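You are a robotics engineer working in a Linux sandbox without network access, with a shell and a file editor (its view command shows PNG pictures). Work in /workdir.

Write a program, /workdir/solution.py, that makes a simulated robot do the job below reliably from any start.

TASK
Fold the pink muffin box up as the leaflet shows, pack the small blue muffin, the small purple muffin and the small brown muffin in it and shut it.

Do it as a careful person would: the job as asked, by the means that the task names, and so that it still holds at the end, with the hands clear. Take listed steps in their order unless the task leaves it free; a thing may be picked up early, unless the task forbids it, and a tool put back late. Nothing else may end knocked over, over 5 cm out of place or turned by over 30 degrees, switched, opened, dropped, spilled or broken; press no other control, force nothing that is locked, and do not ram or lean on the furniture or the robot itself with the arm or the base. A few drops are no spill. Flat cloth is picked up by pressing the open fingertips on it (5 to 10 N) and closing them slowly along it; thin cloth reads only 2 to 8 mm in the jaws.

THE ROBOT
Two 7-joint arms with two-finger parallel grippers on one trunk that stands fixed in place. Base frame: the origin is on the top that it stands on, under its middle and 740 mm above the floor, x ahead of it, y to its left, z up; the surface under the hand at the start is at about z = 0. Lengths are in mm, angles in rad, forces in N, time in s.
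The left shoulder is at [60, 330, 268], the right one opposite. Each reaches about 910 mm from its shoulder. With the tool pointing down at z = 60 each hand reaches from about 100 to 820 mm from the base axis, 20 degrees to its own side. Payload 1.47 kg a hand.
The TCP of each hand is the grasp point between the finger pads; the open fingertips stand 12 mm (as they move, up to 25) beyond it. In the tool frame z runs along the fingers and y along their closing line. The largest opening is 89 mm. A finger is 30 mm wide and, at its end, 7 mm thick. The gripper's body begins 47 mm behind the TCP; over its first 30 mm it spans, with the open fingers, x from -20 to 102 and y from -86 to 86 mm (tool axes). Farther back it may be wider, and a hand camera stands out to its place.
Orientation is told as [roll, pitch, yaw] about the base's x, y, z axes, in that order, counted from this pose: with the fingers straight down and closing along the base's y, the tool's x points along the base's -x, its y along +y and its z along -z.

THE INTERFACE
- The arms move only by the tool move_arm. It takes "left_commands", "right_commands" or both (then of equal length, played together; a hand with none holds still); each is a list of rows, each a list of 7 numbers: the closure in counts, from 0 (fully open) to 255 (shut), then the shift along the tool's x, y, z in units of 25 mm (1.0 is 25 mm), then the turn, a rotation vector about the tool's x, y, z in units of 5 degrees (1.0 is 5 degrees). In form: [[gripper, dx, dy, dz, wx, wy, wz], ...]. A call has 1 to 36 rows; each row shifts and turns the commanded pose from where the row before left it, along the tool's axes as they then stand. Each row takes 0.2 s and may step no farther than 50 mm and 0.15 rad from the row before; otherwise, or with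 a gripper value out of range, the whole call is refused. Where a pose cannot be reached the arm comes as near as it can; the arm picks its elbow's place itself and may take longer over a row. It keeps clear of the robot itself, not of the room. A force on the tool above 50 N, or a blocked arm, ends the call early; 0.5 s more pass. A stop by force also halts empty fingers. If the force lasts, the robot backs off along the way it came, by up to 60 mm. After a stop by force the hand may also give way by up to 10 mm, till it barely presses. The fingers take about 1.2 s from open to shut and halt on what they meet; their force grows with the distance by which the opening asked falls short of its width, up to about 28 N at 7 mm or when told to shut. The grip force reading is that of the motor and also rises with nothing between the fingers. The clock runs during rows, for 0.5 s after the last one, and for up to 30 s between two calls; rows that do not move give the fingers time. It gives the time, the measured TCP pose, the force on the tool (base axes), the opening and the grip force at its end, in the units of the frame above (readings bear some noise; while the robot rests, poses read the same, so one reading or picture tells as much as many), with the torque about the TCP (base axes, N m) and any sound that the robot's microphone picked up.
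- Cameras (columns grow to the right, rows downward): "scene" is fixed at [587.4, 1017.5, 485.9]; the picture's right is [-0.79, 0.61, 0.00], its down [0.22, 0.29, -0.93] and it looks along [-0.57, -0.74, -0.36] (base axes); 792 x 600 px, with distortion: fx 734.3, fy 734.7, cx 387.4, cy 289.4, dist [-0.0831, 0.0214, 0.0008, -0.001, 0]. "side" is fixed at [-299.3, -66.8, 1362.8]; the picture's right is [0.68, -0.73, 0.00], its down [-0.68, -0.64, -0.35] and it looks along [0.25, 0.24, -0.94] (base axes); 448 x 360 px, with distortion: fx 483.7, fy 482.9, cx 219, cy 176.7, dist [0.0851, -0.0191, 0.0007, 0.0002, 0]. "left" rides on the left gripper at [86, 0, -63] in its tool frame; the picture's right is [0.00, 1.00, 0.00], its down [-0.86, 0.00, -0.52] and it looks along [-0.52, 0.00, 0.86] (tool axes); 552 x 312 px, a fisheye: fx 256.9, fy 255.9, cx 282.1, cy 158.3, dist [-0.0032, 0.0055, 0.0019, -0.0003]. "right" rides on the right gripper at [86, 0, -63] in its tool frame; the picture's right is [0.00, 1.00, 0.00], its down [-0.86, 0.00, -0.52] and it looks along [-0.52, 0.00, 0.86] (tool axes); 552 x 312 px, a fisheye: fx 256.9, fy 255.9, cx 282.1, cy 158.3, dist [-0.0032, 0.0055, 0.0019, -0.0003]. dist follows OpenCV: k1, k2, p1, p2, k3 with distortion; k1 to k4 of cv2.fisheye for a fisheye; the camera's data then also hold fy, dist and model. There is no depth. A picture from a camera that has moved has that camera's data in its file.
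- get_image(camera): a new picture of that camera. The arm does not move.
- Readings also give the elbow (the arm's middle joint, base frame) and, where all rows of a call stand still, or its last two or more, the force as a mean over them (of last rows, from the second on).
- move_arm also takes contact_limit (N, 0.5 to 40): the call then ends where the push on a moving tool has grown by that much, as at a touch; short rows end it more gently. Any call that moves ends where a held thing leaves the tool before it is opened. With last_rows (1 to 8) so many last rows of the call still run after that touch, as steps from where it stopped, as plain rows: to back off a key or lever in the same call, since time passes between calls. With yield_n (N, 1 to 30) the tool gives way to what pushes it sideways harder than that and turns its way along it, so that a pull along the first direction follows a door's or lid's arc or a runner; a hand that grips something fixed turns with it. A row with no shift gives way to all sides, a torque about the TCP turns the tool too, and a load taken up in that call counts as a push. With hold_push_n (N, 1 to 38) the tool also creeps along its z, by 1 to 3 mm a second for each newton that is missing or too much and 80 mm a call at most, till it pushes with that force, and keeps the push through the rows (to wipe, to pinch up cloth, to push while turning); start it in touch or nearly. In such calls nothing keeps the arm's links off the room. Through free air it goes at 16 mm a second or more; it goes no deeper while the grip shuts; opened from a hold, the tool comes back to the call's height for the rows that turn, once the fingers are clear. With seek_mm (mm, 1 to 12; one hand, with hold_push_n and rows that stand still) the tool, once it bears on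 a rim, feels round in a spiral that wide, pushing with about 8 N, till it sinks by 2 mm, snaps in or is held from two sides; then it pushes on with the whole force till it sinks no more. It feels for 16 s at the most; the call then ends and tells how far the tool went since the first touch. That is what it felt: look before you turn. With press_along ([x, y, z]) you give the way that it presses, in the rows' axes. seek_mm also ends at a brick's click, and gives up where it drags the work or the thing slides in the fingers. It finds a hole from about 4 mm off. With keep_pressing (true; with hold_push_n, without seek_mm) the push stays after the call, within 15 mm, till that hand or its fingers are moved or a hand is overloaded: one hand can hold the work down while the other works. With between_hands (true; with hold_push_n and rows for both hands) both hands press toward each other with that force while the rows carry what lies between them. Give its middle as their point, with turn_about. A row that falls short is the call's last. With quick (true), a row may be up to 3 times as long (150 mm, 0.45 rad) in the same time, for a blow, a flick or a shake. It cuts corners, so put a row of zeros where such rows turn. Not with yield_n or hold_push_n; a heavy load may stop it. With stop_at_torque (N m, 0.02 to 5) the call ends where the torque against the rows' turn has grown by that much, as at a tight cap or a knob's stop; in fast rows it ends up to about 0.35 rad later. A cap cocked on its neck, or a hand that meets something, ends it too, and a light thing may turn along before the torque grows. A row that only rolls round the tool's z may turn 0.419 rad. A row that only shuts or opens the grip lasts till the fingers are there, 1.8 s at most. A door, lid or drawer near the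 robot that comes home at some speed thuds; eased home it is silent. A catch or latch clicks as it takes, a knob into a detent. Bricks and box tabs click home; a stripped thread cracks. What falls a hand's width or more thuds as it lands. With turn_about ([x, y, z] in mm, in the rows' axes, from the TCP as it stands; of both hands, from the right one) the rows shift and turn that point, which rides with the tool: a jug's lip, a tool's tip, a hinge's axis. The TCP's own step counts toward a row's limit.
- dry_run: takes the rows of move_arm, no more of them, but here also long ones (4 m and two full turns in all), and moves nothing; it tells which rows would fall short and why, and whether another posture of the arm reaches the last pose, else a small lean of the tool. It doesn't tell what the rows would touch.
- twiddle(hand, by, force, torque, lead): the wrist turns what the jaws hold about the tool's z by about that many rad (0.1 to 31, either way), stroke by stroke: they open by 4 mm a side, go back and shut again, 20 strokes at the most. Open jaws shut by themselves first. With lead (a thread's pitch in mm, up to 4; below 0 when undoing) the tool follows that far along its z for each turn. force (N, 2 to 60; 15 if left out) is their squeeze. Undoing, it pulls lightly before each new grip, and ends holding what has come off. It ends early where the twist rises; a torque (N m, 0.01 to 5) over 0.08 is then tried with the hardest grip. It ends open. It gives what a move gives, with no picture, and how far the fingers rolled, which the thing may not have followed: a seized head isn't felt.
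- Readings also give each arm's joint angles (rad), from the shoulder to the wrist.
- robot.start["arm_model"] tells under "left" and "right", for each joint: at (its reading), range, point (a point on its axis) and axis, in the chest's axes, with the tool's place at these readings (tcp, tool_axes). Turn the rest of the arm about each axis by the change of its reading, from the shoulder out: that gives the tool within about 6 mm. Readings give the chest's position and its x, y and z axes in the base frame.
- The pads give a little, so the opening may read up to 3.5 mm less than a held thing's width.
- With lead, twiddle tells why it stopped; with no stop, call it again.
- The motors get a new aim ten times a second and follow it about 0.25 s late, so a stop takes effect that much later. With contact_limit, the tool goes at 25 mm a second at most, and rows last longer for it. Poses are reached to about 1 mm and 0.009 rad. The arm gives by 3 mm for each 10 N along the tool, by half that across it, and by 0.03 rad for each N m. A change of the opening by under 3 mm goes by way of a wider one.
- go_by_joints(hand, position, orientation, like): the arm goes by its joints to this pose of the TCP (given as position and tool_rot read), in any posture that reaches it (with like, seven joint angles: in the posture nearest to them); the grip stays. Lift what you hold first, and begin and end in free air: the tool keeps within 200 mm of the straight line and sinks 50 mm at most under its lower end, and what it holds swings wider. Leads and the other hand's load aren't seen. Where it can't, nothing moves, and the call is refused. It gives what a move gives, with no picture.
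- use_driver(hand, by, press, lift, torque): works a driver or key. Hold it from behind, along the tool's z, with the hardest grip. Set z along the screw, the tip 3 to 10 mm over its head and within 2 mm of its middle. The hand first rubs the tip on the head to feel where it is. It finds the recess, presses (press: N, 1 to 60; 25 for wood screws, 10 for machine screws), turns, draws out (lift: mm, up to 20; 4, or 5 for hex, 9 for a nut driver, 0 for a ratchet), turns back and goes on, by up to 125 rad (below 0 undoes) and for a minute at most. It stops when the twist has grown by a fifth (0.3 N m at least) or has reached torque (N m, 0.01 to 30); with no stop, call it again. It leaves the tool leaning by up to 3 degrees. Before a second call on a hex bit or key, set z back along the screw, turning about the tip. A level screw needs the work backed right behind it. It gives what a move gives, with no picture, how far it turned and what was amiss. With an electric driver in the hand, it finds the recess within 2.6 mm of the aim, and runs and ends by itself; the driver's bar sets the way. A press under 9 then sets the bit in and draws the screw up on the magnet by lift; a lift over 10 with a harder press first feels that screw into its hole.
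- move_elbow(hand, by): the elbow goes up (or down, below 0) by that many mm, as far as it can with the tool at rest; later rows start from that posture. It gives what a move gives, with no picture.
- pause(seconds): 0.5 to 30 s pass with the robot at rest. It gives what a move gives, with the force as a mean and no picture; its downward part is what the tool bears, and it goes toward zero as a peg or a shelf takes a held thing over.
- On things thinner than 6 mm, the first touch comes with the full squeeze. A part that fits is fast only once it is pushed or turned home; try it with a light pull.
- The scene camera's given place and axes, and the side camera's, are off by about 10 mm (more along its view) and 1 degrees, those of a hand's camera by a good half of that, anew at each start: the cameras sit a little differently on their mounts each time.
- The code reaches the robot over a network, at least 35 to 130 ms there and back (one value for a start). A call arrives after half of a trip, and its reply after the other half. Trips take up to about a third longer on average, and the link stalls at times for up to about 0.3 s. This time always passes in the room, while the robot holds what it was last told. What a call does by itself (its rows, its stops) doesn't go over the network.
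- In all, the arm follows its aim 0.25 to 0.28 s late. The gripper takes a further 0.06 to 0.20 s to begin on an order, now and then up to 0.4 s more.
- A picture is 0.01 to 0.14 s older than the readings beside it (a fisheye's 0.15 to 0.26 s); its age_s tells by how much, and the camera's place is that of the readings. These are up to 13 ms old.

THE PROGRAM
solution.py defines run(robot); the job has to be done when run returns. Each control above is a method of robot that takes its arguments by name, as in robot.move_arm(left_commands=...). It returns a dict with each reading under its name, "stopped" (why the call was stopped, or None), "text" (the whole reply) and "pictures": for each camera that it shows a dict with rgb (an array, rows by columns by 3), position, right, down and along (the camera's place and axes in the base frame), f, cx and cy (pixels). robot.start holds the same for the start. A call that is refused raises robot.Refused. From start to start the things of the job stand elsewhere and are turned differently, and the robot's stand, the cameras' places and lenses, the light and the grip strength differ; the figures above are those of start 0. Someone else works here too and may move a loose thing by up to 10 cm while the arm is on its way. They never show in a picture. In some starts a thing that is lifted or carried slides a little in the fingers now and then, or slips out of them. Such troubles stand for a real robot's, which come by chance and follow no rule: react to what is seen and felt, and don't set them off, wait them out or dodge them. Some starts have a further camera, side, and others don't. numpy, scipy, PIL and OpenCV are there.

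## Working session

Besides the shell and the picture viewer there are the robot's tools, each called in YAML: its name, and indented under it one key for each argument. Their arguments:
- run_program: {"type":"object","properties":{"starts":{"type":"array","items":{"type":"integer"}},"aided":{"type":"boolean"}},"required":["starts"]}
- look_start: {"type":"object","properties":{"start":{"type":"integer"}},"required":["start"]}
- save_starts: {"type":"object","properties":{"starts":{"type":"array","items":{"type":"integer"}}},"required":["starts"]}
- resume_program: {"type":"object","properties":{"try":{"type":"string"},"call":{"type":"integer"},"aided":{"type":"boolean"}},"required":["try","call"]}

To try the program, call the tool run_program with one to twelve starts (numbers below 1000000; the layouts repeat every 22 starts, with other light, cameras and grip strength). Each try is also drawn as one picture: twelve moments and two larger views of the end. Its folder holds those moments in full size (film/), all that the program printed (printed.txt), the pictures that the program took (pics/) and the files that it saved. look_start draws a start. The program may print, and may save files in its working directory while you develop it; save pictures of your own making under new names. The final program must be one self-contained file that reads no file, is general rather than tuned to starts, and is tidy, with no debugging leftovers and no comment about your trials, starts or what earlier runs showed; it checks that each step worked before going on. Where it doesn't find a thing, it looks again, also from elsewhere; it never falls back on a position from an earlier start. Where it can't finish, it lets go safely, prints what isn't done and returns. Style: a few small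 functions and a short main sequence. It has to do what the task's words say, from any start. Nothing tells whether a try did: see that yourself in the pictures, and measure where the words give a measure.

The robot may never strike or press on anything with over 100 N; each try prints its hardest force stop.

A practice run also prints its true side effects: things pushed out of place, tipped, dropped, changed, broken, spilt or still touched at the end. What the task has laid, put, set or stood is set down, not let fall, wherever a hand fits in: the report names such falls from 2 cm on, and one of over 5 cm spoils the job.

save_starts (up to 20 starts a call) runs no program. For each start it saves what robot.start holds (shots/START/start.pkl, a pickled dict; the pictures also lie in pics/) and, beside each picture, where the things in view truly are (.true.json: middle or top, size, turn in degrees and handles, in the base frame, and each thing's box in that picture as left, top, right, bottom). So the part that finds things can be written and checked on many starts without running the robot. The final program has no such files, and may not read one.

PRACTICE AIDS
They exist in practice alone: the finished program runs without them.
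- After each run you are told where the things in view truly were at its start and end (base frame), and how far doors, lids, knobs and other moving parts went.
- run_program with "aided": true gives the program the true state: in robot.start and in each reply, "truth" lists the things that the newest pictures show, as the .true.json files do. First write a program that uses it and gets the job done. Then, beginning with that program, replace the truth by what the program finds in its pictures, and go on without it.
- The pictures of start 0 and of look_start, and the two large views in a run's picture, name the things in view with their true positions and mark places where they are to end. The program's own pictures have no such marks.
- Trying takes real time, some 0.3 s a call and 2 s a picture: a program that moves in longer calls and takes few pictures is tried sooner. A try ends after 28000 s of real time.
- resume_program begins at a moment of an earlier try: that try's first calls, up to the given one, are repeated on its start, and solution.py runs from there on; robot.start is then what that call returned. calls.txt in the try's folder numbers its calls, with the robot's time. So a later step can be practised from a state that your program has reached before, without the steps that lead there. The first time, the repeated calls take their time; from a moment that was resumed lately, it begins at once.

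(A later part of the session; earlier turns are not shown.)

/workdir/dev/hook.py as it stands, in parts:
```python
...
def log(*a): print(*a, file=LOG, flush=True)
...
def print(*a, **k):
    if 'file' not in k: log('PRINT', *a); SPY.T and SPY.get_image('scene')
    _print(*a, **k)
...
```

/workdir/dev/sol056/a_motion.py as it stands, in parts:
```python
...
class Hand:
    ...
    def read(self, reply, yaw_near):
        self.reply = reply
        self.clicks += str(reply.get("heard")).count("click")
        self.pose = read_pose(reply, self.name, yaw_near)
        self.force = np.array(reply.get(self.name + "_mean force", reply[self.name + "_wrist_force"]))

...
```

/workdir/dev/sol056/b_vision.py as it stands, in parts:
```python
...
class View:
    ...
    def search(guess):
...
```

```bash
cd /workdir && cat > dev/slip.py <<'E'
import sys,glob,re,numpy as np,pickle
for d in sorted(x for p in sys.argv[1:] for x in glob.glob('/workdir/runs/'+p+'*')):
    try: L=open(d+'/log.txt').read().split('\n')
    except: continue
    P={}; out=[]; cur=None
    for l in L:
        if not l.startswith('#'): continue
        w=l.split()[1]
        upd={n:np.array([float(x),float(y),float(z)]) for n,x,y,z in re.findall(r' (bl|br|pu)\((-?\d+),(-?\d+),(-?\d+)',l)}
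        P.update(upd)
        m=re.search(r'L\[ *(\S+) +(\S+) +(\S+?) *\] w(\d+)',l)
        if m and w in('pick_muffin','swing_to','set_muffin') and 47<int(m[4])<58:
            t=np.array([float(x) for x in m.groups()[:3]])
            for n,p in upd.items():
                if np.linalg.norm(p-t)<30:
                    if cur!=n: out.append('| '+n); cur=n
                    out.append('%.0f,%.0f'%(np.linalg.norm((p-t)[:2]),(p-t)[2]))
        elif w in ('rise',): cur=None
    print(d[14:],' '.join(out))
E
python3 dev/slip.py 055 056 058 059 | cut -c1-200; grep -B12 -A12 "not where it was" runs/059_start1007/log.txt | cut -c1-200
```

```text
055_start23 | br 3,3 4,3 4,4 4,4 | pu 2,4 1,4 1,3 1,4 2,4 | bl 1,3 1,2 1,3 1,3 1,3
055_start24 | br 2,3 2,2 2,2 2,3 2,3 | pu 1,4 1,3 1,3 0,3 0,4 | bl 1,4 1,3 1,3 1,4
055_start25 
055_start26 | br 5,2 5,2 5,2 5,2 5,2 | pu 0,3 0,3 0,2 0,3 0,3 | bl 0,2 1,2 0,2 0,2 1,2
055_start28 | bl 1,4 1,3 1,3 1,3 1,4 | pu 3,2 2,3 2,3 2,3 2,3 | br 7,2 6,3 5,2 6,3 6,3
055_start29 
055_start30 | bl 4,6 3,6 4,5 4,6 4,6 | pu 4,4 3,4 3,3 3,3 3,4 | br 2,3 3,3 3,3 3,2 3,3
055_start31 
055_start34 | br 1,4 2,3 2,3 2,3 1,4 | pu 1,5 2,4 2,4 1,4 2,5 | bl 0,4 1,3 1,4 0,3 1,4
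055_start35 | bl 2,4 2,3 2,3 2,3 2,4 | pu 1,4 1,4 1,3 1,3 1,4 | br 2,4 2,4 2,3 2,3 2,4
055_start37 | pu 2,3 2,2 3,2 2,2 2,3 | br 4,3 4,3 4,4 4,4 | bl 6,3 6,2 6,2 6,2 6,3
055_start38 | br 3,3 4,3 3,3 2,4 3,4 | pu 2,3 1,3 2,3 2,4 | bl 0,4 0,4 0,3 0,3 0,4
056_start32 | bl 5,4 5,3 5,4 5,4 5,4 | pu 3,3 4,2 3,2 3,3 4,3 | br 5,3 5,3 5,4 6,4
056_start33 | br 3,2 4,2 4,2 4,3 | pu 1,4 1,4 1,4 1,3 1,4 | bl 4,3 4,3 4,4 4,3 4,4
056_start36 | bl 1,3 0,2 1,3 0,2 0,3 | pu 4,4 3,3 4,3 4,4 4,4 | br 4,4 4,3 3,3 4,4 4,4
056_start39 | br 5,3 5,3 5,3 5,2 5,3 | pu 1,3 1,3 1,2 0,2 1,3 | bl 3,4 3,4 3,4 4,4 4,4
056_start40 | bl 1,4 2,3 1,4 1,4 1,4 | pu 4,2 3,2 3,2 4,2 3,2 | br 5,4 4,4 5,3 4,3 5,4
056_start41 | br 5,4 5,3 5,4 5,4 5,4 | pu 1,4 1,4 1,4 1,4 1,5 | bl 4,4 3,3 4,3 4,3 4,4
056_start46 
056_start47 | bl 6,4 6,2 6,3 6,3 5,4 | pu 3,3 3,4 2,3 3,3 2,4 | br 2,4 2,3 3,3 3,3 3,4
056_start50 | bl 0,4 0,3 0,4 0,3 1,4 | pu 3,4 3,4 2,4 3,4 2,4 | br 3,4 3,3 4,4 3,4
056_start51 
056_start52 
056_start53 | bl 4,4 5,4 4,4 4,3 4,4 | pu 5,4 4,4 4,4 4,4 4,5 | br 6,2 6,2 6,2 6,4
058_start66 | pu 0,4 0,4 1,3 0,4 0,4 | br 1,3 1,2 1,3 2,3 | bl 2,4 2,3 2,4 2,4 2,4
058_start67 | br 5,4 5,4 5,4 5,3 5,4 | pu 1,4 2,3 2,3 2,4 2,4 | bl 1,4 1,3 1,3 1,3 1,4
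058_start68 | br 3,3 3,3 4,3 4,4 | pu 2,4 2,4 1,4 2,4 2,4 | bl 2,4 2,3 1,3 1,3 1,4
058_start69 | bl 4,3 3,4 4,4 4,4 | pu 2,3 3,3 3,3 3,3 3,3 | br 4,4 4,3 4,3 4,4 3,4
058_start70 | br 4,4 4,3 4,4 5,4 4,4 | pu 0,4 0,3 0,3 1,3 0,4 | bl 3,3 3,3 3,3 3,3 3,4
058_start71 | bl 4,3 5,3 5,3 5,3 | pu 2,3 3,2 3,2 3,3 2,3 | br 4,3 5,2 4,2 5,2 4,3
058_start73 | br 5,3 5,2 5,3 6,2 5,3 | pu 3,3 2,4 3,3 2,3 2,4 | bl 2,3 2,3 2,3 2,3 2,3
058_start74 | bl 5,4 5,4 6,4 5,4 5,4 | pu 2,3 2,3 3,3 2,4 | br 5,2 4,2 5,2 5,2 5,3
058_start78 | br 5,3 5,3 6,4 5,4 | pu 1,3 1,3 1,3 1,3 1,3 | bl 1,4 2,4 1,3 1,4 1,4
058_start79 | bl 2,3 2,3 2,3 3,2 2,3 | pu 2,4 2,4 2,4 2,4 | br 2,4 3,4 2,4 2,4
059_start1000 | bl 4,2 4,2 4,2 4,2 4,3 | pu 3,3 3,3 3,3 | pu 3,4 2,4 3,4 3,4 3,4 | br 5,3 5,3 5,2 5,3 5,3
059_start1001 | br 5,4 5,4 5,4 5,4 5,4 | pu 0,3 1,2 0,2 | pu 3,6 3,5 4,5 3,6 3,6 | bl 2,3 2,3 3,3 2,2 3,4
059_start1002 | br 3,2 3,2 3,2 3,3 | pu 2,4 2,3 | pu 1,4 1,4 1,4 1,4 2,4 | bl 0,4 0,3 0,4 1,4 0,4
059_start1003 | bl 3,2 4,2 3,3 3,2 | pu 3,4 | pu 3,4 3,4 3,3 3,3 3,4 | br 3,4 3,3 4,4 4,4
059_start1004 | bl 2,3 3,3 2,3 2,3 3,3 | pu 2,4 2,3 | pu 4,3 3,2 4,3 4,2 4,3 | br 4,3 4,4 4,3 4,4
059_start1005 | pu 1,2 1,3 1,3 1,3 | br 3,3 2,4 | br 3,4 4,3 3,3 4,3 4,4 | bl 4,3 4,3 3,3 3,3
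059_start1006 | br 6,3 7,4 6,3 6,4 | pu 3,3 2,3 2,3 | bl 5,2 5,2 4,2 5,2 5,2 | pu 7,-1 8,0 8,-0 7,0
059_start1007 | br 5,6 5,6 5,5 5,6 5,6 | pu 2,5 2,4 | pu 1,5 2,5 1,4 2,5 1,5 | bl 5,4 5,3 4,4 4,3 4,4
059_start1008 | bl 1,3 1,2 1,2 1,3 1,3 | pu 3,3 3,3 2,3 | pu 6,-1 5,-0 6,-1 6,0 | br 4,4 3,4 4,5 4,5
059_start1009 | br 3,4 3,3 3,4 3,4 | pu 1,2 1,2 1,3 | pu 2,0 2,0 2,-0 3,0 3,0 | bl 1,4 0,4 0,3 1,4 0,4
059_start1019 
059_start1020 | bl 2,4 2,4 2,4 2,4 3,4 | pu 0,5 0,4 0,5 | br 1,3 2,3 1,3 2,4
#382 pack_muffins L[418.7 268.6 216.2] w0 |
#383 go_by_joints joints left [-24. -25. 30. 135. 13. 67. -2.] -> [ 10. -21. 0. 136. -0. 65. 10.] |
#384 pack_muffins pic left |
  SEE [333.3 230.7  -0.8] err [1.3 0.7 0.2] q1.00 
  MUF {'blue': array([4.1, 0.7]), 'purple': array([ 2.5, -0. ]), 'brown': array([4.8, 1.4])}
#385 swing_to L[171.7 508.2 119.6] w82 |
#386 go_by_joints joints left [-36. -51. -24. 170. -20. 64. 16.] -> [-41. -50. -18. 170. -15. 62. 12.] |
#387 pick_muffin pic left |
  MUF {'blue': array([0.4, 2.3]), 'purple': array([0.9, 0.8])}
#388 pick_muffin L[169.7 507.2 65.8] w82 | pu(83,511,21)
#389 pick_muffin pic left | pu(76,511,21)
  MUF {'blue': array([0.2, 2.6])}
PRINT Again: the purple muffin is not where it was
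#390 print pic scene |
#391 let_go R[ 429.3 -252.4 104.5] w0 |
#392 rise R[ 427.8 -251.9 130.3] w0 |
#393 let_go L[169.8 507.2 65.4] w80 |
#394 rise L[171.1 507.5 131. ] w80 |
#395 park_right R[ 429.3 -252.5 104.5] w0 |
#396 pack_muffins L[414.8 268.4 212.4] w0 |
#397 pack_muffins pic left |
  SEE [333.2 230.6  -0.9] err [1.2 0.6 0.1] q0.99 
  MUF {'blue': array([ 3.7, -0.1]), 'purple': array([2., 0.]), 'brown': array([4.2, 1.2])}
#398 swing_to L[ 82.5 514. 118.6] w82 |
#399 go_by_joints joints left [-59. -51. -26. 168. -19. 70. 18.] -> [-66. -49. -18. 169. -14. 69. 13.] |
```

```bash
cd /workdir && cat > dev/sidef.py <<'E'
import sys,glob,re,numpy as np
for d in sorted(x for p in sys.argv[1:] for x in glob.glob('/workdir/runs/'+p+'*')):
    L=open(d+'/log.txt').read().split('\n'); out=[]; S={}
    for l in L:
        if not l.startswith('#'): continue
        w=l.split()[1]
        if w=='fold_ears': break
        ch=dict(re.findall(r' (LS|RS|LFE|RFE)(-?\d+)',l)); S.update(ch)
        m=re.search(r'R\[ *(\S+) +(\S+) +(\S+?) *\] w\d+( F\[.*?\])?',l)
        if w=='fold_panel' and m and float(m[3])<23 and m[4]:
            F=np.linalg.norm([float(x) for x in m[4][3:-1].split()]); k='R' if int(S.get('RS',0))>100 else 'L'
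            out.append('%s z%.0f F%.0f %s/%s'%(k,float(m[3]),F,S.get(k+'S'),S.get(k+'FE')))
    print(d[16:17]+d[23:],' | '.join(out))
E
python3 dev/sidef.py 058 059 | cut -c1-230
```

```text
866 L z22 F19 145/-22 | L z20 F18 149/-36 | L z15 F17 159/-69 | L z14 F17 160/-74 | R z20 F28 152/-43 | R z15 F17 160/-74
867 L z22 F19 146/-24 | L z19 F19 151/-41 | L z15 F14 159/-72 | R z19 F28 153/-47 | R z15 F18 160/-75
868 L z23 F19 146/-23 | L z20 F19 151/-41 | L z15 F15 160/-74 | L z15 F18 160/-75 | R z20 F28 151/-40 | R z15 F17 159/-72
869 L z22 F20 146/-25 | L z19 F19 152/-47 | L z14 F16 160/-73 | R z18 F29 156/-59 | R z15 F20 161/-76
870 L z23 F18 144/-20 | L z21 F19 149/-33 | L z16 F16 158/-64 | L z14 F19 160/-75 | R z20 F28 151/-41 | R z15 F15 159/-72 | R z14 F18 160/-75
871 L z22 F21 147/-26 | L z19 F18 153/-48 | L z15 F17 160/-75 | R z15 F30 160/-71 | R z14 F23 161/-77
873 L z22 F20 146/-25 | L z18 F18 153/-50 | L z14 F16 160/-74 | R z16 F29 158/-66 | R z14 F25 161/-77
874 L z22 F21 146/-26 | L z18 F17 153/-50 | L z14 F16 160/-73 | R z18 F31 155/-54 | R z15 F15 160/-74 | R z14 F22 161/-77
878 L z22 F21 146/-24 | L z20 F20 151/-42 | L z15 F15 159/-72 | R z18 F30 157/-61 | R z15 F19 161/-76 | R z15 F23 161/-78
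879 L z22 F20 146/-24 | L z19 F17 151/-41 | L z14 F19 160/-73 | R z20 F27 150/-38 | R z14 F16 160/-72
91000 L z22 F19 145/-22 | L z20 F19 150/-38 | L z15 F16 159/-72 | R z21 F25 151/-40 | R z15 F16 160/-74 | R z15 F21 161/-77
91001 L z22 F18 145/-22 | L z20 F18 149/-35 | L z15 F15 159/-70 | R z20 F29 152/-46 | R z15 F17 160/-75 | R z15 F18 161/-77
91002 L z22 F19 146/-24 | L z20 F19 151/-42 | L z14 F19 160/-75 | R z18 F31 156/-58 | R z15 F16 160/-75 | R z15 F22 161/-78
91003 L z23 F20 145/-23 | L z20 F18 150/-38 | L z15 F14 159/-70 | L z14 F15 160/-74 | R z18 F29 154/-53 | R z15 F18 160/-76 | R z15 F22 161/-77
91004 L z22 F19 146/-23 | L z20 F19 150/-39 | L z14 F19 160/-74 | R z19 F29 154/-50 | R z15 F16 160/-74 | R z15 F21 161/-77
91005 L z23 F19 146/-23 | L z20 F19 150/-38 | L z15 F18 160/-74 | R z19 F28 153/-50 | R z15 F18 160/-75
91006 L z22 F23 148/-30 | L z17 F15 156/-60 | L z15 F17 160/-75 | L z15 F20 161/-77 | R z19 F28 152/-46 | R z15 F17 160/-74
91007 L z22 F20 145/-22 | L z20 F19 150/-36 | L z14 F15 159/-71 | R z20 F27 150/-37 | R z15 F17 160/-73
91008 L z21 F18 150/-40 | L z16 F15 159/-71 | L z15 F18 160/-76 | R z21 F24 150/-38 | R z16 F16 160/-72 | R z15 F18 160/-76
91009 L z22 F19 145/-23 | L z20 F20 150/-38 | L z14 F17 160/-73 | R z19 F28 153/-48 | R z15 F18 160/-75
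91019 L z22 F19 145/-22 | L z20 F18 149/-34 | L z14 F17 159/-69 | R z22 F7 147/-32
91020 L z22 F21 146/-25 | L z18 F18 153/-48 | L z15 F16 160/-74 | R z17 F29 156/-59 | R z15 F19 160/-76
```

```bash
cd /workdir; ls; ls sol dev; wc -l sol/*.py; cat sol/a_motion.py
```

```text
__pycache__
dev
pics
runs
shots
sol
solution.py
start0
v
dev:
ang.py
chk
clear.py
e1.py
e10.py
e11.py
e12.py
e13.py
e14.py
e15.py
e16.py
e17.py
e18.py
e19.py
e2.py
e20.py
e21.py
e22.py
e3.py
e4.py
e5.py
e6.py
e7.py
e8.py
e9.py
ed.py
elb.py
f1.py
f2.py
fake.py
gap.py
hook.py
inject.py
iw.py
jump.py
lg
lib0.py
lib1.py
lid.py
lid2.py
mk
pre.py
qq.py
rep.py
roll.py
rr
sidef.py
slip.py
sol052
sol056
tail.py
x1.py

sol:
a_motion.py
b_vision.py
c_fold.py
d_main.py
  257 sol/a_motion.py
  235 sol/b_vision.py
  458 sol/c_fold.py
  252 sol/d_main.py
 1202 total
"""Folds the pink muffin box, packs the three muffins in it and shuts it.

Lengths are in mm, angles in degrees, forces in N.
A hand's pose is an array: x, y, z of the TCP, yaw, lean toward x, lean toward y, opening.
The box's frame lies in the middle of its floor; v runs to the front wall and u across.
"""
import re
from contextlib import suppress

import cv2
import numpy as np
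from scipy.ndimage import map_coordinates
from scipy.optimize import least_squares
from scipy.spatial.transform import Rotation

UP = np.array([0.0, 0.0, 1.0])
TOOL_DOWN = np.diag([-1.0, 1.0, -1.0])
WIDEST = 88.9
MUFFIN_GRIP = 46
SHOULDERS = {"left": np.array([60, 330, 268]), "right": np.array([60, -330, 268])}


class Trouble(Exception):
    """A step did not work."""


# ---------------------------------------------------------------- geometry

def unit(angle):
    return np.array([np.cos(np.radians(angle)), np.sin(np.radians(angle))])


def normal(vector):
    return vector / np.linalg.norm(vector)


def turned(*vector):
    return Rotation.from_rotvec(vector, degrees=True).as_matrix()


def tool_axes(pose):
    return turned(-pose[5], pose[4], 0) @ turned(0, 0, pose[3]) @ TOOL_DOWN


def tip_reach(opening):
    """How far the fingertips stand beyond the TCP."""
    return np.sqrt(55 ** 2 - (opening / 2 - 9) ** 2) - 29.7


def fingertips(pose):
    return pose[:3] + tool_axes(pose)[:, 2] * tip_reach(pose[6])


def shifted(pose, by, opening=None):
    return np.r_[pose[:3] + by, pose[3:6], pose[6] if opening is None else opening]


def read_pose(reply, name, yaw_near):
    axes = Rotation.from_euler("xyz", reply[name + "_tool_rot"]).as_matrix()
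    slant = np.hypot(*axes[:2, 2])
    lean = axes[:2, 2] * np.degrees(np.arctan2(slant, axes[2, 2])) / max(slant, 1e-9)
    spin = turned(lean[1], -lean[0], 0) @ axes
    yaw = np.degrees(np.arctan2(spin[1, 0], spin[0, 0]))
    yaw += 360 * round((yaw_near - yaw) / 360)
    return np.r_[reply[name + "_position"], yaw, lean, np.clip(reply[name + "_grip_width"], 0, WIDEST)]


class Frame:
    """A place on the table. The yaws of hands count from hand_yaw."""

    def __init__(self, x, y, yaw=0.0, hand_yaw=None):
        self.origin, self.yaw, self.axes = np.array([x, y, 0.0]), yaw, turned(0, 0, yaw)
        self.hand_yaw = yaw if hand_yaw is None else hand_yaw

    def way(self, u, v, z=0):
        return self.axes @ np.array([u, v, z], float)

    def point(self, u, v, z=0):
        return self.origin + self.way(u, v, z)

    def local(self, point):
        return self.axes.T @ (point - self.origin)

    def part(self, u, v, turn=0):
        return Frame(*self.point(u, v)[:2], self.yaw + turn, self.hand_yaw)

    def pose(self, u, v, z, yaw, lean=(0, 0), opening=0, edge=0):
        """The pose with the fingertips at (u, v, z); edge picks a point along their closing line, toward +u."""
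        pose = np.r_[0, 0, 0, self.hand_yaw + yaw, self.way(*lean)[:2], opening]
        axes = tool_axes(pose)
        across = edge * np.sign(axes[:, 1] @ self.axes[:, 0])
        pose[:3] = self.point(u, v, z) - axes @ [0, across, tip_reach(opening)]
        return pose


BASE = Frame(0, 0)


# ------------------------------------------------------------------ motion

def trace(start, goals, step, turn):
    path = []
    for goal in goals:
        change = goal - start
        count = np.ceil(max(np.linalg.norm(change[:3]) / step, np.linalg.norm(change[3:6]) / turn, 1))
        path += [start + change * (i + 1) / count for i in range(int(count))]
        start = goal
    return path


def rows_along(start, path):
    rows = []
    for pose in path:
        back = tool_axes(start).T
        spin = Rotation.from_matrix(back @ tool_axes(pose)).as_rotvec(degrees=True)
        closure = np.clip(255 * (1 - pose[6] / WIDEST), 0, 255)
        rows.append(np.r_[closure, back @ (pose[:3] - start[:3]) / 25, spin / 5].tolist())
        start = pose
    return rows


class Hand:
    """One arm. aim is the pose that it is told to hold, pose the one that it reads."""

    def __init__(self, robot, name):
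        self.robot, self.name, self.mount, self.clicks = robot, name, np.zeros(6), 0
        x, y, _ = robot.start[name + "_position"] - SHOULDERS[name]
        roll = 180 + np.degrees(robot.start[name + "_joint angles"][6])
        self.read(robot.start, np.degrees(np.arctan2(y, x)) + (roll if name == "left" else -roll))
        self.aim, self.unsure = self.pose, True

    def read(self, reply, yaw_near):
        self.reply = reply
        self.clicks += str(reply.get("heard")).count("click")
        self.pose = read_pose(reply, self.name, yaw_near)
        self.force = np.array(reply.get(self.name + "_mean force", reply[self.name + "_wrist_force"]))

    def give(self, force):
        """How far the TCP yields to a force; each joint is a spring (N mm per rad)."""
        tcp, shoulder, elbow = self.pose[:3], SHOULDERS[self.name], np.array(self.reply[self.name + "_elbow"])
        level = normal(np.cross(UP, tcp - shoulder))
        wrist = tcp + np.cross(level, 76 * tool_axes(self.pose)[:, 2]) - 247 * tool_axes(self.pose)[:, 2]
        joints = ((shoulder, UP, 1.5e6), (shoulder, level, 1.5e6), (shoulder, elbow - shoulder, 1e6),
                  (elbow, level, 1e6), (wrist, wrist - elbow, 1e6), (wrist, level, 0.8e6))
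        levers = np.array([np.cross(normal(axis), tcp - point) / np.sqrt(spring) for point, axis, spring in joints])
        return levers.T @ levers @ force + 0.04 * force

    def play(self, path, options):
        """Run one call and keep track of the aim. Returns the number of rows that ran."""
        reply = self.robot.move_arm(**{self.name + "_commands": rows_along(self.aim, path)}, **options)
        row = re.search(r"row (\d+)", reply["stopped"] or "")
        count = min(int(row.group(1)), len(path)) if row else len(path)
        self.aim = path[count - 1].copy()
        self.read(reply, self.aim[3])
        if reply["stopped"] or "hold_push_n" in options:
            self.aim[:3] = self.pose[:3] - self.give(self.force)
            if reply["stopped"]:
                self.aim[3:6] = self.pose[3:6]
            self.unsure = True
        elif np.linalg.norm(self.force) < 2:
            self.aim[:6] += (self.pose - self.aim)[:6] * (0.9 if self.unsure else 0.5)
            self.unsure = False
        return count

    def move(self, *goals, step=45, turn=8, rest=0, **options):
        """Go through the poses. Returns whether a contact_limit ended the move."""
        path = trace(self.aim, goals, step, turn) + [goals[-1]] * rest
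        while path:
            path = path[self.play(path[:36], options):]
            stopped = self.reply["stopped"] or ""
            if "as much as was asked" in stopped:
                return True
            if stopped and "left the tool" not in stopped:
                raise Trouble(f"the {self.name} hand was {stopped}")
            if "out of reach" in self.reply["text"] and np.linalg.norm((self.pose - self.aim)[:3]) > 8:
                raise Trouble(f"the {self.name} hand cannot reach its place")
            if stopped:
                path = trace(self.aim, path or goals[-1:], step, turn)
        return False

    def fly(self, *goals):
        """Go fast through free air."""
        self.straighten(beyond=60)
        self.move(*goals, step=75, turn=15, rest=1, quick=True)

    def swing_to(self, goal):
        """Go round the arm's own base, at a distance from it."""
        base = SHOULDERS[self.name][:2]
        ends = [pose[:2] - base for pose in (self.aim, goal)]
        radii, bearings = np.linalg.norm(ends, axis=1), [np.degrees(np.arctan2(y, x)) for x, y in ends]
        count = int(abs(bearings[1] - bearings[0]) / 12) + 1
        path = np.linspace(self.aim, goal, count + 1)
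        for pose, radius, bearing in zip(path, np.linspace(*radii, count + 1), np.linspace(*bearings, count + 1)):
            pose[:2] = base + radius * unit(bearing)
        self.move(*path[1:], step=48, turn=8)

    def straighten(self, beyond=14):
        """The elbow wanders sideways with time; bring it back over the line from shoulder to hand."""
        joints = np.degrees(self.reply[self.name + "_joint angles"])
        if (abs(joints[2]) < beyond and joints[5] > 0) or fingertips(self.pose)[2] < 100:
            return
        x, y, _ = self.pose[:3] - SHOULDERS[self.name]
        bearing, sign = np.degrees(np.arctan2(y, x)), 1 if self.name == "left" else -1
        like = np.radians([-sign * bearing, -10, 0, 130, 0, 60, sign * (self.pose[3] - bearing) - 180])
        try:
            self.read(self.robot.go_by_joints(hand=self.name, position=self.pose[:3].tolist(), like=like.tolist(),
                                              orientation=list(self.reply[self.name + "_tool_rot"])), self.pose[3])
        except self.robot.Refused:
            return
        self.aim, self.unsure = np.r_[self.pose[:6], self.aim[6]], True

    def look(self):
        self.straighten()
        return View(self.robot.get_image(camera=self.name)["pictures"][self.name], self.mount)

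    def feel(self, *goals, limit=3, step=2.5):
        return self.move(*goals, step=step, contact_limit=limit)

    def press(self, way, force):
        """From a touch, lean on the work with this force. Returns whether it bears it."""
        self.move(shifted(self.aim, self.give(force * way + self.force) + 0.5 * way), step=3, rest=1)
        return -self.force @ way > 0.3 * force

    def push(self, way, force, *goals, step=40, rest=3, **options):
        along = tool_axes(self.aim).T @ normal(way)
        self.move(*(goals or [self.aim]), step=step, rest=rest, hold_push_n=force,
                  press_along=along.tolist(), **options)

    def rise(self, height=100):
        """Lift the fingertips straight up to this height."""
        gain = max(height - fingertips(self.pose)[2], 10)
        self.move(shifted(self.aim, 10 * UP), shifted(self.aim, gain * UP), step=25)

    def touch_down(self, frame, u, v, yaw, lean=(0, 0), opening=0, z=3):
        """Come down on a face that lies at this height."""
        low = z + 14 * np.sin(np.radians(np.hypot(*lean)))
        self.move(*[frame.pose(u, v, height, yaw, lean, opening) for height in (100, low + 4)])
        if not self.feel(frame.pose(u, v, low - 6, yaw, lean, opening), step=1.2):
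            raise Trouble(f"the {self.name} hand found nothing to rest on")

    def hold_down(self, frame, u, v, yaw, force, brace=(0, 0), **place):
        """Press the work on the table until this hand moves again, braced against a push to come."""
        self.touch_down(frame, u, v, yaw, **place)
        self.press(-UP, force)
        self.push(-UP, force, shifted(self.aim, frame.way(*brace)), step=2, keep_pressing=True)
        if self.force[2] < 0.5 * force:
            raise Trouble(f"the {self.name} hand does not bear on the box")

    def holds_muffin(self):
        return self.aim[6] == MUFFIN_GRIP and MUFFIN_GRIP + 1.5 < self.pose[6] < 62

    def let_go(self):
        """Set down what the fingers carry, open them and rise."""
        if self.holds_muffin():
            self.feel(shifted(self.aim, (8 - fingertips(self.pose)[2]) * UP), step=5)
        self.move(shifted(self.aim, 0, opening=min(self.pose[6] + 14, 80) if self.pose[6] > 1.5 else 0), rest=2)
        self.rise(130)
```

```bash
cd /workdir; cat sol/c_fold.py
```

```text
# ----------------------------------------------------------------- folding
# A crease is a Frame on the fold line whose u points out along the flat panel.

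def lift_panel(hand, crease, length, yaw, twin):
    """Push on a flat panel's edge with the fingers' narrow side, so that friction carries it up.

    The first pass only gives the edge some height; the second has a safe hold and stays on it.
    Of twin creases the outer one takes the fold only while the panel is pushed hard toward it.
    Returns the crease where it was felt.
    """
    def at(u, z, lean=0):
        return crease.pose(u + 15, 0, z, yaw, (lean, 0))

    def reach():
        return crease.local(fingertips(hand.pose))[0] - 15

    def arc(angle):
        out, up = unit(angle)
        return crease.way(out, 0, up) * (length - 1)

    def seat(z, force):
        for _ in range(4):
            if not hand.feel(at(length - 17, z), limit=3.5, step=1.2):
                return False
            if hand.press(crease.way(-1, 0), force) or z > 1:
                return True
            hand.move(at(reach() + 1.5, z), rest=1)
        return False

    def swing(first, last, force, slope):
        felt = crease.part(reach() - length * unit(first)[0], 0)
        angles = np.linspace(first, last, int((last - first) / 3) + 1)[1:]
        hand.push(-arc(slope), force, *[shifted(hand.aim, arc(a) - arc(first)) for a in angles], rest=1)
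        return felt if np.linalg.norm(hand.force) > 2 else None

    def back_off(z):
        hand.move(at(length + 10, fingertips(hand.pose)[2] + 3), at(length + 10, 8), at(length + 8, z), step=14, rest=1)

    hand.move(at(length + 9, 95), at(length + 9, 10), at(length + 9, 4))
    for _ in range(5):
        hand.move(at(length + 8, 1), rest=1)
        hand.move(at(length + 7, 0.5), rest=1)
        felt = seat(0.5, 11) and swing(1, 19 if twin else 42, 11, 12)
        if felt and twin:
            if swing(19, 34, 19, 20) and swing(34, 58, 19, 40) and fingertips(hand.pose)[2] > 0.6 * length:
                return felt
        elif felt:
            back_off(3.5)
            if felt := seat(3.5, 7) and swing(17, 50, 7, 0):
                hand.move(shifted(at(0.25 * length, 0.7 * length, 10), felt.origin - crease.origin), step=5)
                return felt
        back_off(4)
    raise Trouble("a panel did not come up with the finger")


def fold_panel(hand, crease, length, yaw, turn, top, now, twin=False):
    """Raise a panel, unless it stands up now, and bend it to the angle top, for it springs back by half."""
    def at(angle, stage=None):
        out, up = unit(angle)
        lean = np.interp(stage or angle, (60, 150), (10, 22))
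        radius = length - np.interp(stage or angle, (100, 140), (13, 9))
        above = 1.5 + 12 * max(0, -unit(angle + lean)[1])
        return crease.pose(radius * out + above * up, 0, 1.5 + radius * up - above * out, turn, (lean, 0), edge=-6)

    if now < 22:
        crease = lift_panel(hand, crease, length, yaw, twin)
    hand.move(crease.pose(length + 20, 0, 0.75 * length, yaw, (5, 0)), step=15)
    hand.fly(crease.pose(length + 16, 0, 0.5 * length, turn, (5, 0)))
    hand.move(crease.pose(length + 6, 0, 8, turn, (10, 0), edge=-6),
              *[at(a) for a in np.linspace(25, top, 18)], step=10, rest=2)
    if np.linalg.norm(hand.force) < 1.5:
        raise Trouble("a panel is not under the finger")
    for _ in range(7):
        short = (at(top) - hand.pose)[:3]
        if short[2] > -1.5:
            break
        room = (42 - np.linalg.norm(hand.force)) / 4
        back = [shifted(hand.aim, -6 * normal(short))] if room < 1 else []
        hand.move(*back, shifted(hand.aim, normal(short) * min(np.linalg.norm(short), 4, room)), step=4, rest=1)
    back = [at(a, stage=180) for a in np.linspace(top, top / 2, 8)[1:]]
    hand.move(*back, shifted(at(top / 2, stage=80), crease.way(18, 0, 8)), step=12)
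    hand.move(crease.pose(length - 5, 0, 110, turn))
    return crease


def fold_beside(left, right, box, side, u, v, length, top, now):
    """Fold a panel at the box's far (1) or near (-1) side: the left hand holds, the right one folds."""
    yaw, lean = 90 * (1 - side), (-22 * side, 0)
    left.fly(box.pose(-15 * side, v + 27, 130, yaw, lean))
    left.hold_down(box, -7 * side, v + 27, yaw, 29, brace=(4 * side, 0), lean=lean)
    right.fly(box.pose(side * (u + length - 15), v - 75, 110, -90 + 45 * side),
              box.pose(side * (u + length + 24), v - 25, 100, -yaw))
    fold_panel(right, box.part(side * u, v - 25, yaw), length, -yaw, -90, top, now)
    left.rise()
    left.fly(shifted(left.aim, box.way(0, 130, 60)))
    right.rise(150)
    right.straighten()


def fold_side(left, right, box, name):
    fold_beside(left, right, box, SIDES[name], 76.5, 20, 51, 164, box.angles[name + " side"])


def fold_wing(left, right, box, name):
    fold_beside(left, right, box, SIDES[name], 72, -188, 43.5, 174, box.angles[name + " wing"])


def fold_ear(hand, box, side, end, yaw, lean=0):
    """Sweep an ear round with one finger, then pinch it against its side wall."""
    def at(angle, room=0):
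        along, across = unit(angle)
        offset = 1.5 + room + 6.5 * abs(along) + 15 * abs(across)
        pad = 83 - 35 * across + offset * along
        opening = max(np.interp(angle, (20, 70, 100, 170), (70, 100, 100, 78)) - pad, 0)
        tilt = np.interp(angle, (-40, 70), (lean, 0))
        v = 78 + 35 * along + offset * across
        return box.pose(side * (pad + opening / 2), end * v, 12, yaw, (tilt, 0), opening)

    hand.move(shifted(at(-55, 7), 85 * UP), at(-55, 7))
    hand.move(*[at(a) for a in np.linspace(-50, 170, 23)], step=10, rest=4)
    if hand.pose[6] < 7:
        raise Trouble("an ear is not between the fingers")
    free = box.pose(side * 50, end * 42, 12, yaw, opening=76)
    hand.move(free, step=3, rest=2)
    hand.move(shifted(free, 85 * UP))


def fold_ears(left, right, box):
    left.fly(box.pose(0, 160, 110, 90))
    left.hold_down(box, 0, 160, 90, 15)
    right.fly(box.pose(0, -110, 110, -90))
    fold_ear(right, box, -1, -1, -90, lean=12)
    fold_ear(right, box, 1, -1, -90)
    left.rise()
    right.fly(box.pose(30, -150, 110, -270))
    right.hold_down(box, 30, -150, -270, 15)
    left.fly(box.pose(100, 110, 110, 90))
    fold_ear(left, box, 1, 1, 90)
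    fold_ear(left, box, -1, 1, 90)
    right.rise()


def pull_front_wall_up(hand, crease):
    """Take the inner wall, which stands up from the flat front wall, and lift the front wall by it."""
    def at(angle, opening=0, depth=26):
        lean = min(angle, 20)
        u, z = 58 * unit(angle) + depth * unit(90 + lean)
        return crease.pose(u, 0, z + 1.5, 180, (-lean, 0), opening)

    hand.move(at(0, 44, 90), at(0, 44))
    hand.move(at(0), rest=4)
    if not 0.5 < hand.pose[6] < 8:
        raise Trouble("the inner wall is not between the fingers")
    hand.move(*map(at, range(5, 71, 5)), rest=1)
    hand.move(at(70, 40), rest=2)
    hand.move(shifted(at(70, 70), crease.way(30, 0, 35)))


def roll_inner_wall(hand, crease):
    """Stand the front wall up with one finger and curl the inner wall over the ears with the other."""
    def jaw(u, z, opening, lean):
        return crease.pose(u, 0, z, 180, (lean, 0), opening, edge=opening / 2)

    def curl(angle, lean):
        inward, down = unit(angle)
        opening = (2.5 + 35 * inward + 1.5 * down) / unit(lean)[0]
        return jaw(2.5, 59.5 - 35 * down + 1.5 * inward - opening * unit(lean)[1], opening, lean)

    hand.move(jaw(72, 100, 76, 30), jaw(72, 18, 76, 30))
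    hand.move(*[jaw(3 + 44 * unit(a)[0], 44 * unit(a)[1] - 1, 72, np.interp(a, (35, 90), (30, 45)))
                for a in range(30, 91, 6)], rest=1)
    hand.move(curl(-25, 45), step=4, rest=2)
    hand.move(curl(0, 33), curl(20, 22), curl(40, 10), step=4, turn=3, rest=2)
    hand.move(curl(55, 3), curl(70, 0), curl(82, 0), step=2, turn=3, rest=2)
    hand.move(shifted(jaw(1.5, 20, 9, 0), 0, opening=0), rest=4)
    if hand.pose[6] > 20:
        raise Trouble("the inner wall did not go down")


def lock_tabs(left, right, crease):
    """The right hand presses the wall's top flat; the left one pinches the tabs over their slots and lets them sink."""
    def astride(opening, z=16):
        return box.pose(u, 83 - max(opening, 9.4) / 2, z, 180, (20, 0), opening)

    box = crease.part(-81.5, 0, -90)
    u = -crease.local(left.pose[:3])[1]
    left.move(shifted(left.aim, 0, opening=16), rest=2)
    left.move(astride(15), step=3, turn=4)
    right.rise()
    right.fly(box.pose(-20, -70, 125, -225), box.pose(-40, -70, 125, -160), box.pose(-70, -70, 125, -90))
    right.move(box.pose(-85, 20, 110, -90, (-25, 0)))
    right.touch_down(box, u - 65, 76, -90, (-25, 0), z=56)
    right.press(-UP, 30)
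    right.push(-UP, 37, keep_pressing=True)
    for opening in (7, 0, 0, 0, 0, 0):
        left.move(astride(opening), rest=3)
        left.move(astride(14), rest=3)
        if left.clicks + right.clicks > 1:
            break
    right.move(box.pose(u - 75, 76, 100, -90, (-25, 0)), box.pose(-85, 20, 110, -90, (-25, 0)),
               box.pose(0, -100, 130, -90))
    left.move(box.pose(u, 72, 16, 180, (20, 0), 30), rest=3)
    left.move(box.pose(u + 10, 60, 45, 180, (20, 0), 80), rest=1)
    left.move(box.pose(u + 30, 70, 120, 180, (20, 0), 80))


def fold_front(left, right, box):
    left.fly(box.pose(0, 211, 110, 90))
    right.fly(box.pose(10, -65, 110, -270, (0, -18)))
    right.hold_down(box, 0, -58, -270, 29, brace=(0, 4), lean=(0, -18))
    crease = box.part(0, 81.5, 90)
    if box.angles["front wall"] < 20:
        felt = fold_panel(left, crease.part(57.5, 0), 50.5, 90, 180, 170, box.angles["inner wall"], twin=True)
        crease = felt.part(-57.5, 0)
        pull_front_wall_up(left, crease)
    else:
        left.fly(crease.pose(90, 0, 130, 180))
    roll_inner_wall(left, crease.part(0, -15))
    lock_tabs(left, right, crease)


def carry(hand, box, goal):
    """Slide the box to goal by its far wall."""
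    hand.fly(box.pose(78, 0, 110, 90, opening=50))
    hand.move(box.pose(78, 0, 22, 90, opening=50))
    hand.move(box.pose(76.5, 0, 22, 90), step=3, rest=5)
    if not 0.5 < hand.pose[6] < 14:
        raise Trouble("no wall of the box is between the fingers")
    hand.move(goal.pose(76.5, 0, 22, 90), step=14, turn=2, rest=2)
    hand.move(shifted(hand.aim, 0, opening=30), rest=3)
    hand.rise()


def fold_flap(left, right, box):
    left.fly(box.pose(0, -190, 120, 270, (0, 20)))
    left.hold_down(box, 0, -200, 270, 29, brace=(0, -4), lean=(0, 20))
    right.fly(box.pose(0, -353, 110, -270))
    fold_panel(right, box.part(0, -285.5, -90), 43.5, -270, -180, 132, box.angles["flap"])
    left.rise()


# ----------------------------------------------------------------- the lid

def behind_lid(box, angle):
    """The right hand's pose on the lid's outside: up to 90 degrees the back wall rises, then the lid bends."""
    back, up = unit(angle)
    height, radius = (1.5, np.interp(angle, (40, 80), (182, 170))) if angle < 90 else (52.5, np.interp(angle, (110, 150), (119, 112)))
    lean = np.interp(angle, (20, 80, 170), (32, 10, 20))
    above = 1.5 + 12 * max(0, -unit(angle + lean)[1])
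    hinge = box.part(0, -82, -90)
    return hinge.pose(radius * back + above * up, 0, height + radius * up - above * back, -180, (lean, 0), edge=-6)


def sweep_lid(right, box, first, last):
    angles = np.linspace(first, last, int(abs(last - first) / 5) + 2)
    right.move(*[behind_lid(box, a) for a in angles], step=18, rest=1)


def get_behind_lid(right, box, angle):
    """Come down behind the lid's end and slide the fingers under it."""
    under = behind_lid(box, angle)
    right.fly(box.pose(0, -335, 170, -180))
    right.move(shifted(under, box.way(0, -65, 0)), under, step=30)


def raise_back_wall(left, right, box):
    """Lift the lid by its flap, then get behind it and stand the back wall up."""
    def at(angle, opening=0, away=0):
        back, up = unit(angle)
        lean = 0.55 * angle
        v, z = 205 * np.array([-back, up]) + (14 + away) * unit(90 - lean)
        return box.pose(0, v - 82, z + 1.5, -180, (0, lean), opening)

    left.fly(box.pose(0, 30, 120, 270, (0, 20)))
    left.hold_down(box, 0, 25, 270, 15, lean=(0, 20))
    right.fly(at(0, 76, 80))
    right.move(at(0, 76))
    right.move(at(0), rest=6)
    if not 0.5 < right.pose[6] < 8:
        raise Trouble("the lid's flap is not between the fingers")
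    right.move(*map(at, range(4, 69, 4)), *map(at, range(62, 31, -6)), rest=1)
    right.move(at(32, 60), rest=3)
    right.move(at(32, 60, 60))
    get_behind_lid(right, box, 10)
    sweep_lid(right, box, 10, 100)
    sweep_lid(right, box, 100, 40)
    right.move(box.pose(0, -290, 120, -180, (0, 0)), box.pose(0, -320, 170, -180))
    left.rise()


def on_lid(box, tilt, radius, lean, opening):
    """The right hand's forward finger bears on the lid, which stands open by tilt."""
    ahead, up = unit(tilt)
    above = 1.5 + 3.5 * abs(unit(lean - tilt)[1])
    return box.part(0, -82, -90).pose(above * up - radius * ahead, 0, 52.5 + radius * up + above * ahead,
                                      -180, (lean, 0), opening, edge=-opening / 2 - 3.5)


def lower_lid(right, *poses, limit=12):
    if right.feel(*poses, limit=limit, step=4):
        raise Trouble("the lid catches on the box")


def bring_lid_over(right, box):
    """Once bent, the lid gives sooner than the back wall; then that is pushed up first."""
    if box.angles["lid"] < 25:
        get_behind_lid(right, box, 25)
        sweep_lid(right, box, 25, 120)
        lower_lid(right, *[behind_lid(box, a) for a in range(125, 146, 5)])
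        right.move(on_lid(box, 35, 98, 24, 30), on_lid(box, 35, 62, 30, 85), step=8, rest=2)
    else:
        right.fly(box.pose(0, -230, 150, -180, (0, -30)))
        right.move(*[box.pose(0, v, z, -180, (0, -30)) for v, z in ((-160, 30), (-125, 26))], step=30)
        right.move(*[box.pose(0, v, z, -180, (0, -30)) for v, z in ((-90, 38), (-90, 51))], step=6)
        lower_lid(right, on_lid(box, 40, 8, 35, 0), on_lid(box, 35, 22, 42, 28), on_lid(box, 33, 44, 44, 58))


def shut_lid(left, right, box):
    """The right hand brings the lid over; the left one keeps the box from sliding, then tucks the flap in."""
    def front(v, z, lean):
        return box.pose(0, v + 15 * unit(lean)[0], z - 15 * unit(lean)[1], 270, (0, lean), 56)

    def astride(tilt, radius=76):
        return on_lid(box, tilt, radius, tilt + 11, 85)

    left.fly(front(100, 120, 30))
    left.move(front(94, 38, 30), front(83, 38, 30), step=20)
    bring_lid_over(right, box)
    lower_lid(right, astride(33, 64), astride(28, 72), astride(24))
    left.move(front(125, 45, 25), front(122, 72, 0))
    left.move(front(85, 63, 0), step=4)
    left.move(front(66, 62, 12), step=4, rest=1)
    lower_lid(right, *map(astride, (21, 18, 15, 12)), limit=20)
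    left.move(front(70, 64, 20), step=2, turn=3)
    lower_lid(right, *map(astride, (10, 8)), limit=20)
    left.move(front(80, 68, 20), front(110, 110, 20), step=10)
    lower_lid(right, astride(5), limit=20)
    right.feel(*map(astride, range(4, -3, -1)), limit=10)
    right.move(right.aim, rest=2)
    right.move(astride(8, 70), step=3, rest=1)
    right.rise(150)


# ------------------------------------------------------------- the muffins

def over_muffin(place, z, opening):
    """Near its own base the left hand leans outward, so that the arm need not fold up."""
    x, y = place[:2] - SHOULDERS["left"][:2]
    bearing = np.degrees(np.arctan2(y, x))
    lean = np.degrees(np.arcsin(np.clip((225 - np.hypot(x, y)) / 270, 0, 0.5)))
    yaw = bearing + 180 if lean > 5 else max(bearing + 180, 160)
    return BASE.pose(*place[:2], z, yaw, lean * unit(yaw - 180), opening)


def pick_muffin(left, colour, place):
    """Close in on a muffin by sight and lift it."""
    left.swing_to(over_muffin(place, 120, 82))
    for _ in range(5):
        seen = find_muffins(left.look()).get(colour)
        if seen is None:
            raise Trouble(f"the {colour} muffin is not where it was")
        centred, place = np.linalg.norm(seen - place) < 5 and fingertips(left.pose)[2] < 80, seen
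        if centred:
            break
        left.move(over_muffin(place, 66, 82), step=20, rest=1)
    left.move(over_muffin(place, 46, 82), step=20)
    if left.feel(over_muffin(place, 16, 82), limit=4, step=5) and fingertips(left.pose)[2] > 21:
        raise Trouble(f"a finger came down on something beside the {colour} muffin")
    left.move(over_muffin(place, 16, MUFFIN_GRIP), rest=4)
    left.move(shifted(left.aim, 70 * UP), step=20)


def free_spots(taken):
    """Places in the box, each with the hand's yaw; those clear of the muffins in it come first."""
    def crowding(spot):
        return -min([np.linalg.norm(spot[:2] - other) for other in taken] + [59])

    return sorted(np.array([(32, 22, 180), (-32, 22, 180), (0, -33, 90), (42, -28, 180), (-42, -28, 180), (0, 30, 90),
                            (45, 0, 180), (-45, 0, 180)]), key=crowding)


def set_muffin(left, box, spots):
    """Lower the muffin at one spot after another, until it reaches the floor."""
    def check_hold():
        if not left.holds_muffin():
            raise Trouble("no muffin is between the fingers")

    tilt = np.hypot(*left.aim[4:6])
    for u, v, yaw in spots:
        high, rim, low = (box.pose(u, v, z, yaw, tilt * unit(yaw - 180), MUFFIN_GRIP) for z in (88, 56, 11))
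        check_hold()
        left.swing_to(high)
        check_hold()
        left.move(rim, step=15)
        left.feel(low, limit=2.5, step=3)
        if fingertips(left.pose)[2] < 34:
            left.move(shifted(left.aim, 0, opening=61), rest=3)
            left.rise(110)
            return
        left.move(high, step=15)
    raise Trouble("the muffin finds no room in the box")


# --------------------------------------------------- making room on the table

def push_leaflet(hand, leaflet):
    """Push the leaflet's stand away by its foot."""
    x, y, _ = leaflet.origin
    hand.move(*[BASE.pose(*leaflet.point(-44, min(0, 140 - y), z), 0, opening=80) for z in (150, 30)],
              BASE.pose(x - 44, y, 20, 0, opening=80))
    hand.move(BASE.pose(max(x - 44, 470), y, 20, 0, opening=80), step=18)
    hand.feel(BASE.pose(502, y, 20, 0, opening=80), limit=9, step=5)
    hand.move(BASE.pose(400, y, 110, 0, opening=80))


def pull_leaflet(hand, leaflet, home):
    """Hook the fingers behind the leaflet's top edge and draw it home."""
    def hook(frame, u, z):
        return frame.pose(u, 0, z, 0, (-30, 0), 70)

    hand.move(hook(leaflet, 156, 290), step=30)
    if hand.feel(hook(leaflet, 174, 280), limit=6, step=5):
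        hand.move(shifted(hand.aim, leaflet.way(-4, 0)))
    hand.feel(shifted(hand.aim, (250 - fingertips(hand.pose)[2]) * UP), limit=10, step=5)
    hand.move(hook(home, 186, 250), step=14, turn=2)
    hand.move(hook(home, 196, 252), hook(home, 196, 300))


def drag_blank(hand, box, goal):
    """One stroke toward the goal with the open fingertips pressed on the blank."""
    way = goal.origin - box.origin
    along = box.axes.T @ normal(way)
    u, v, _ = -35 * along
    yaw = (np.degrees(np.arctan2(along[1], along[0])) + 90) % 180 - 90
    if hand.name == "left":
        v, yaw = max(v, -115 - box.origin[1]), yaw + 180 * (yaw < 30)
    else:
        yaw -= 180 * (yaw > 30)
    u = max(u, (165 - box.point(0, v)[0]) / box.axes[0, 0])
    hand.touch_down(box, u, v, yaw, opening=70)
    end = hand.pose[:2] + normal(way)[:2] * min(1.15 * np.linalg.norm(way), (112 - u) / 0.35, 230)
    for _ in range(5):
        hand.move(shifted(hand.aim, -2.2 * UP))
        if not hand.feel(np.r_[end, hand.aim[2:]], limit=14, step=5):
            break
    hand.move(shifted(hand.aim, 20 * UP), step=10)


def push_box(left, box, x, y):
    """Push the shut box by its far wall until that is at x, and on the way toward y."""
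    left.fly(box.pose(99, 0, 110, 0, opening=70))
    left.move(box.pose(99, 0, 26, 0, opening=70))
    aside = 0.35 * (box.origin[0] + 76 - x)
    left.move(BASE.pose(x + 23, box.origin[1] + np.clip(y - box.origin[1], -aside, aside), 26, 0, opening=70),
              step=14, turn=2)
    left.move(shifted(left.aim, [10, 0, 0]), shifted(left.aim, [10, 0, 90]))
```

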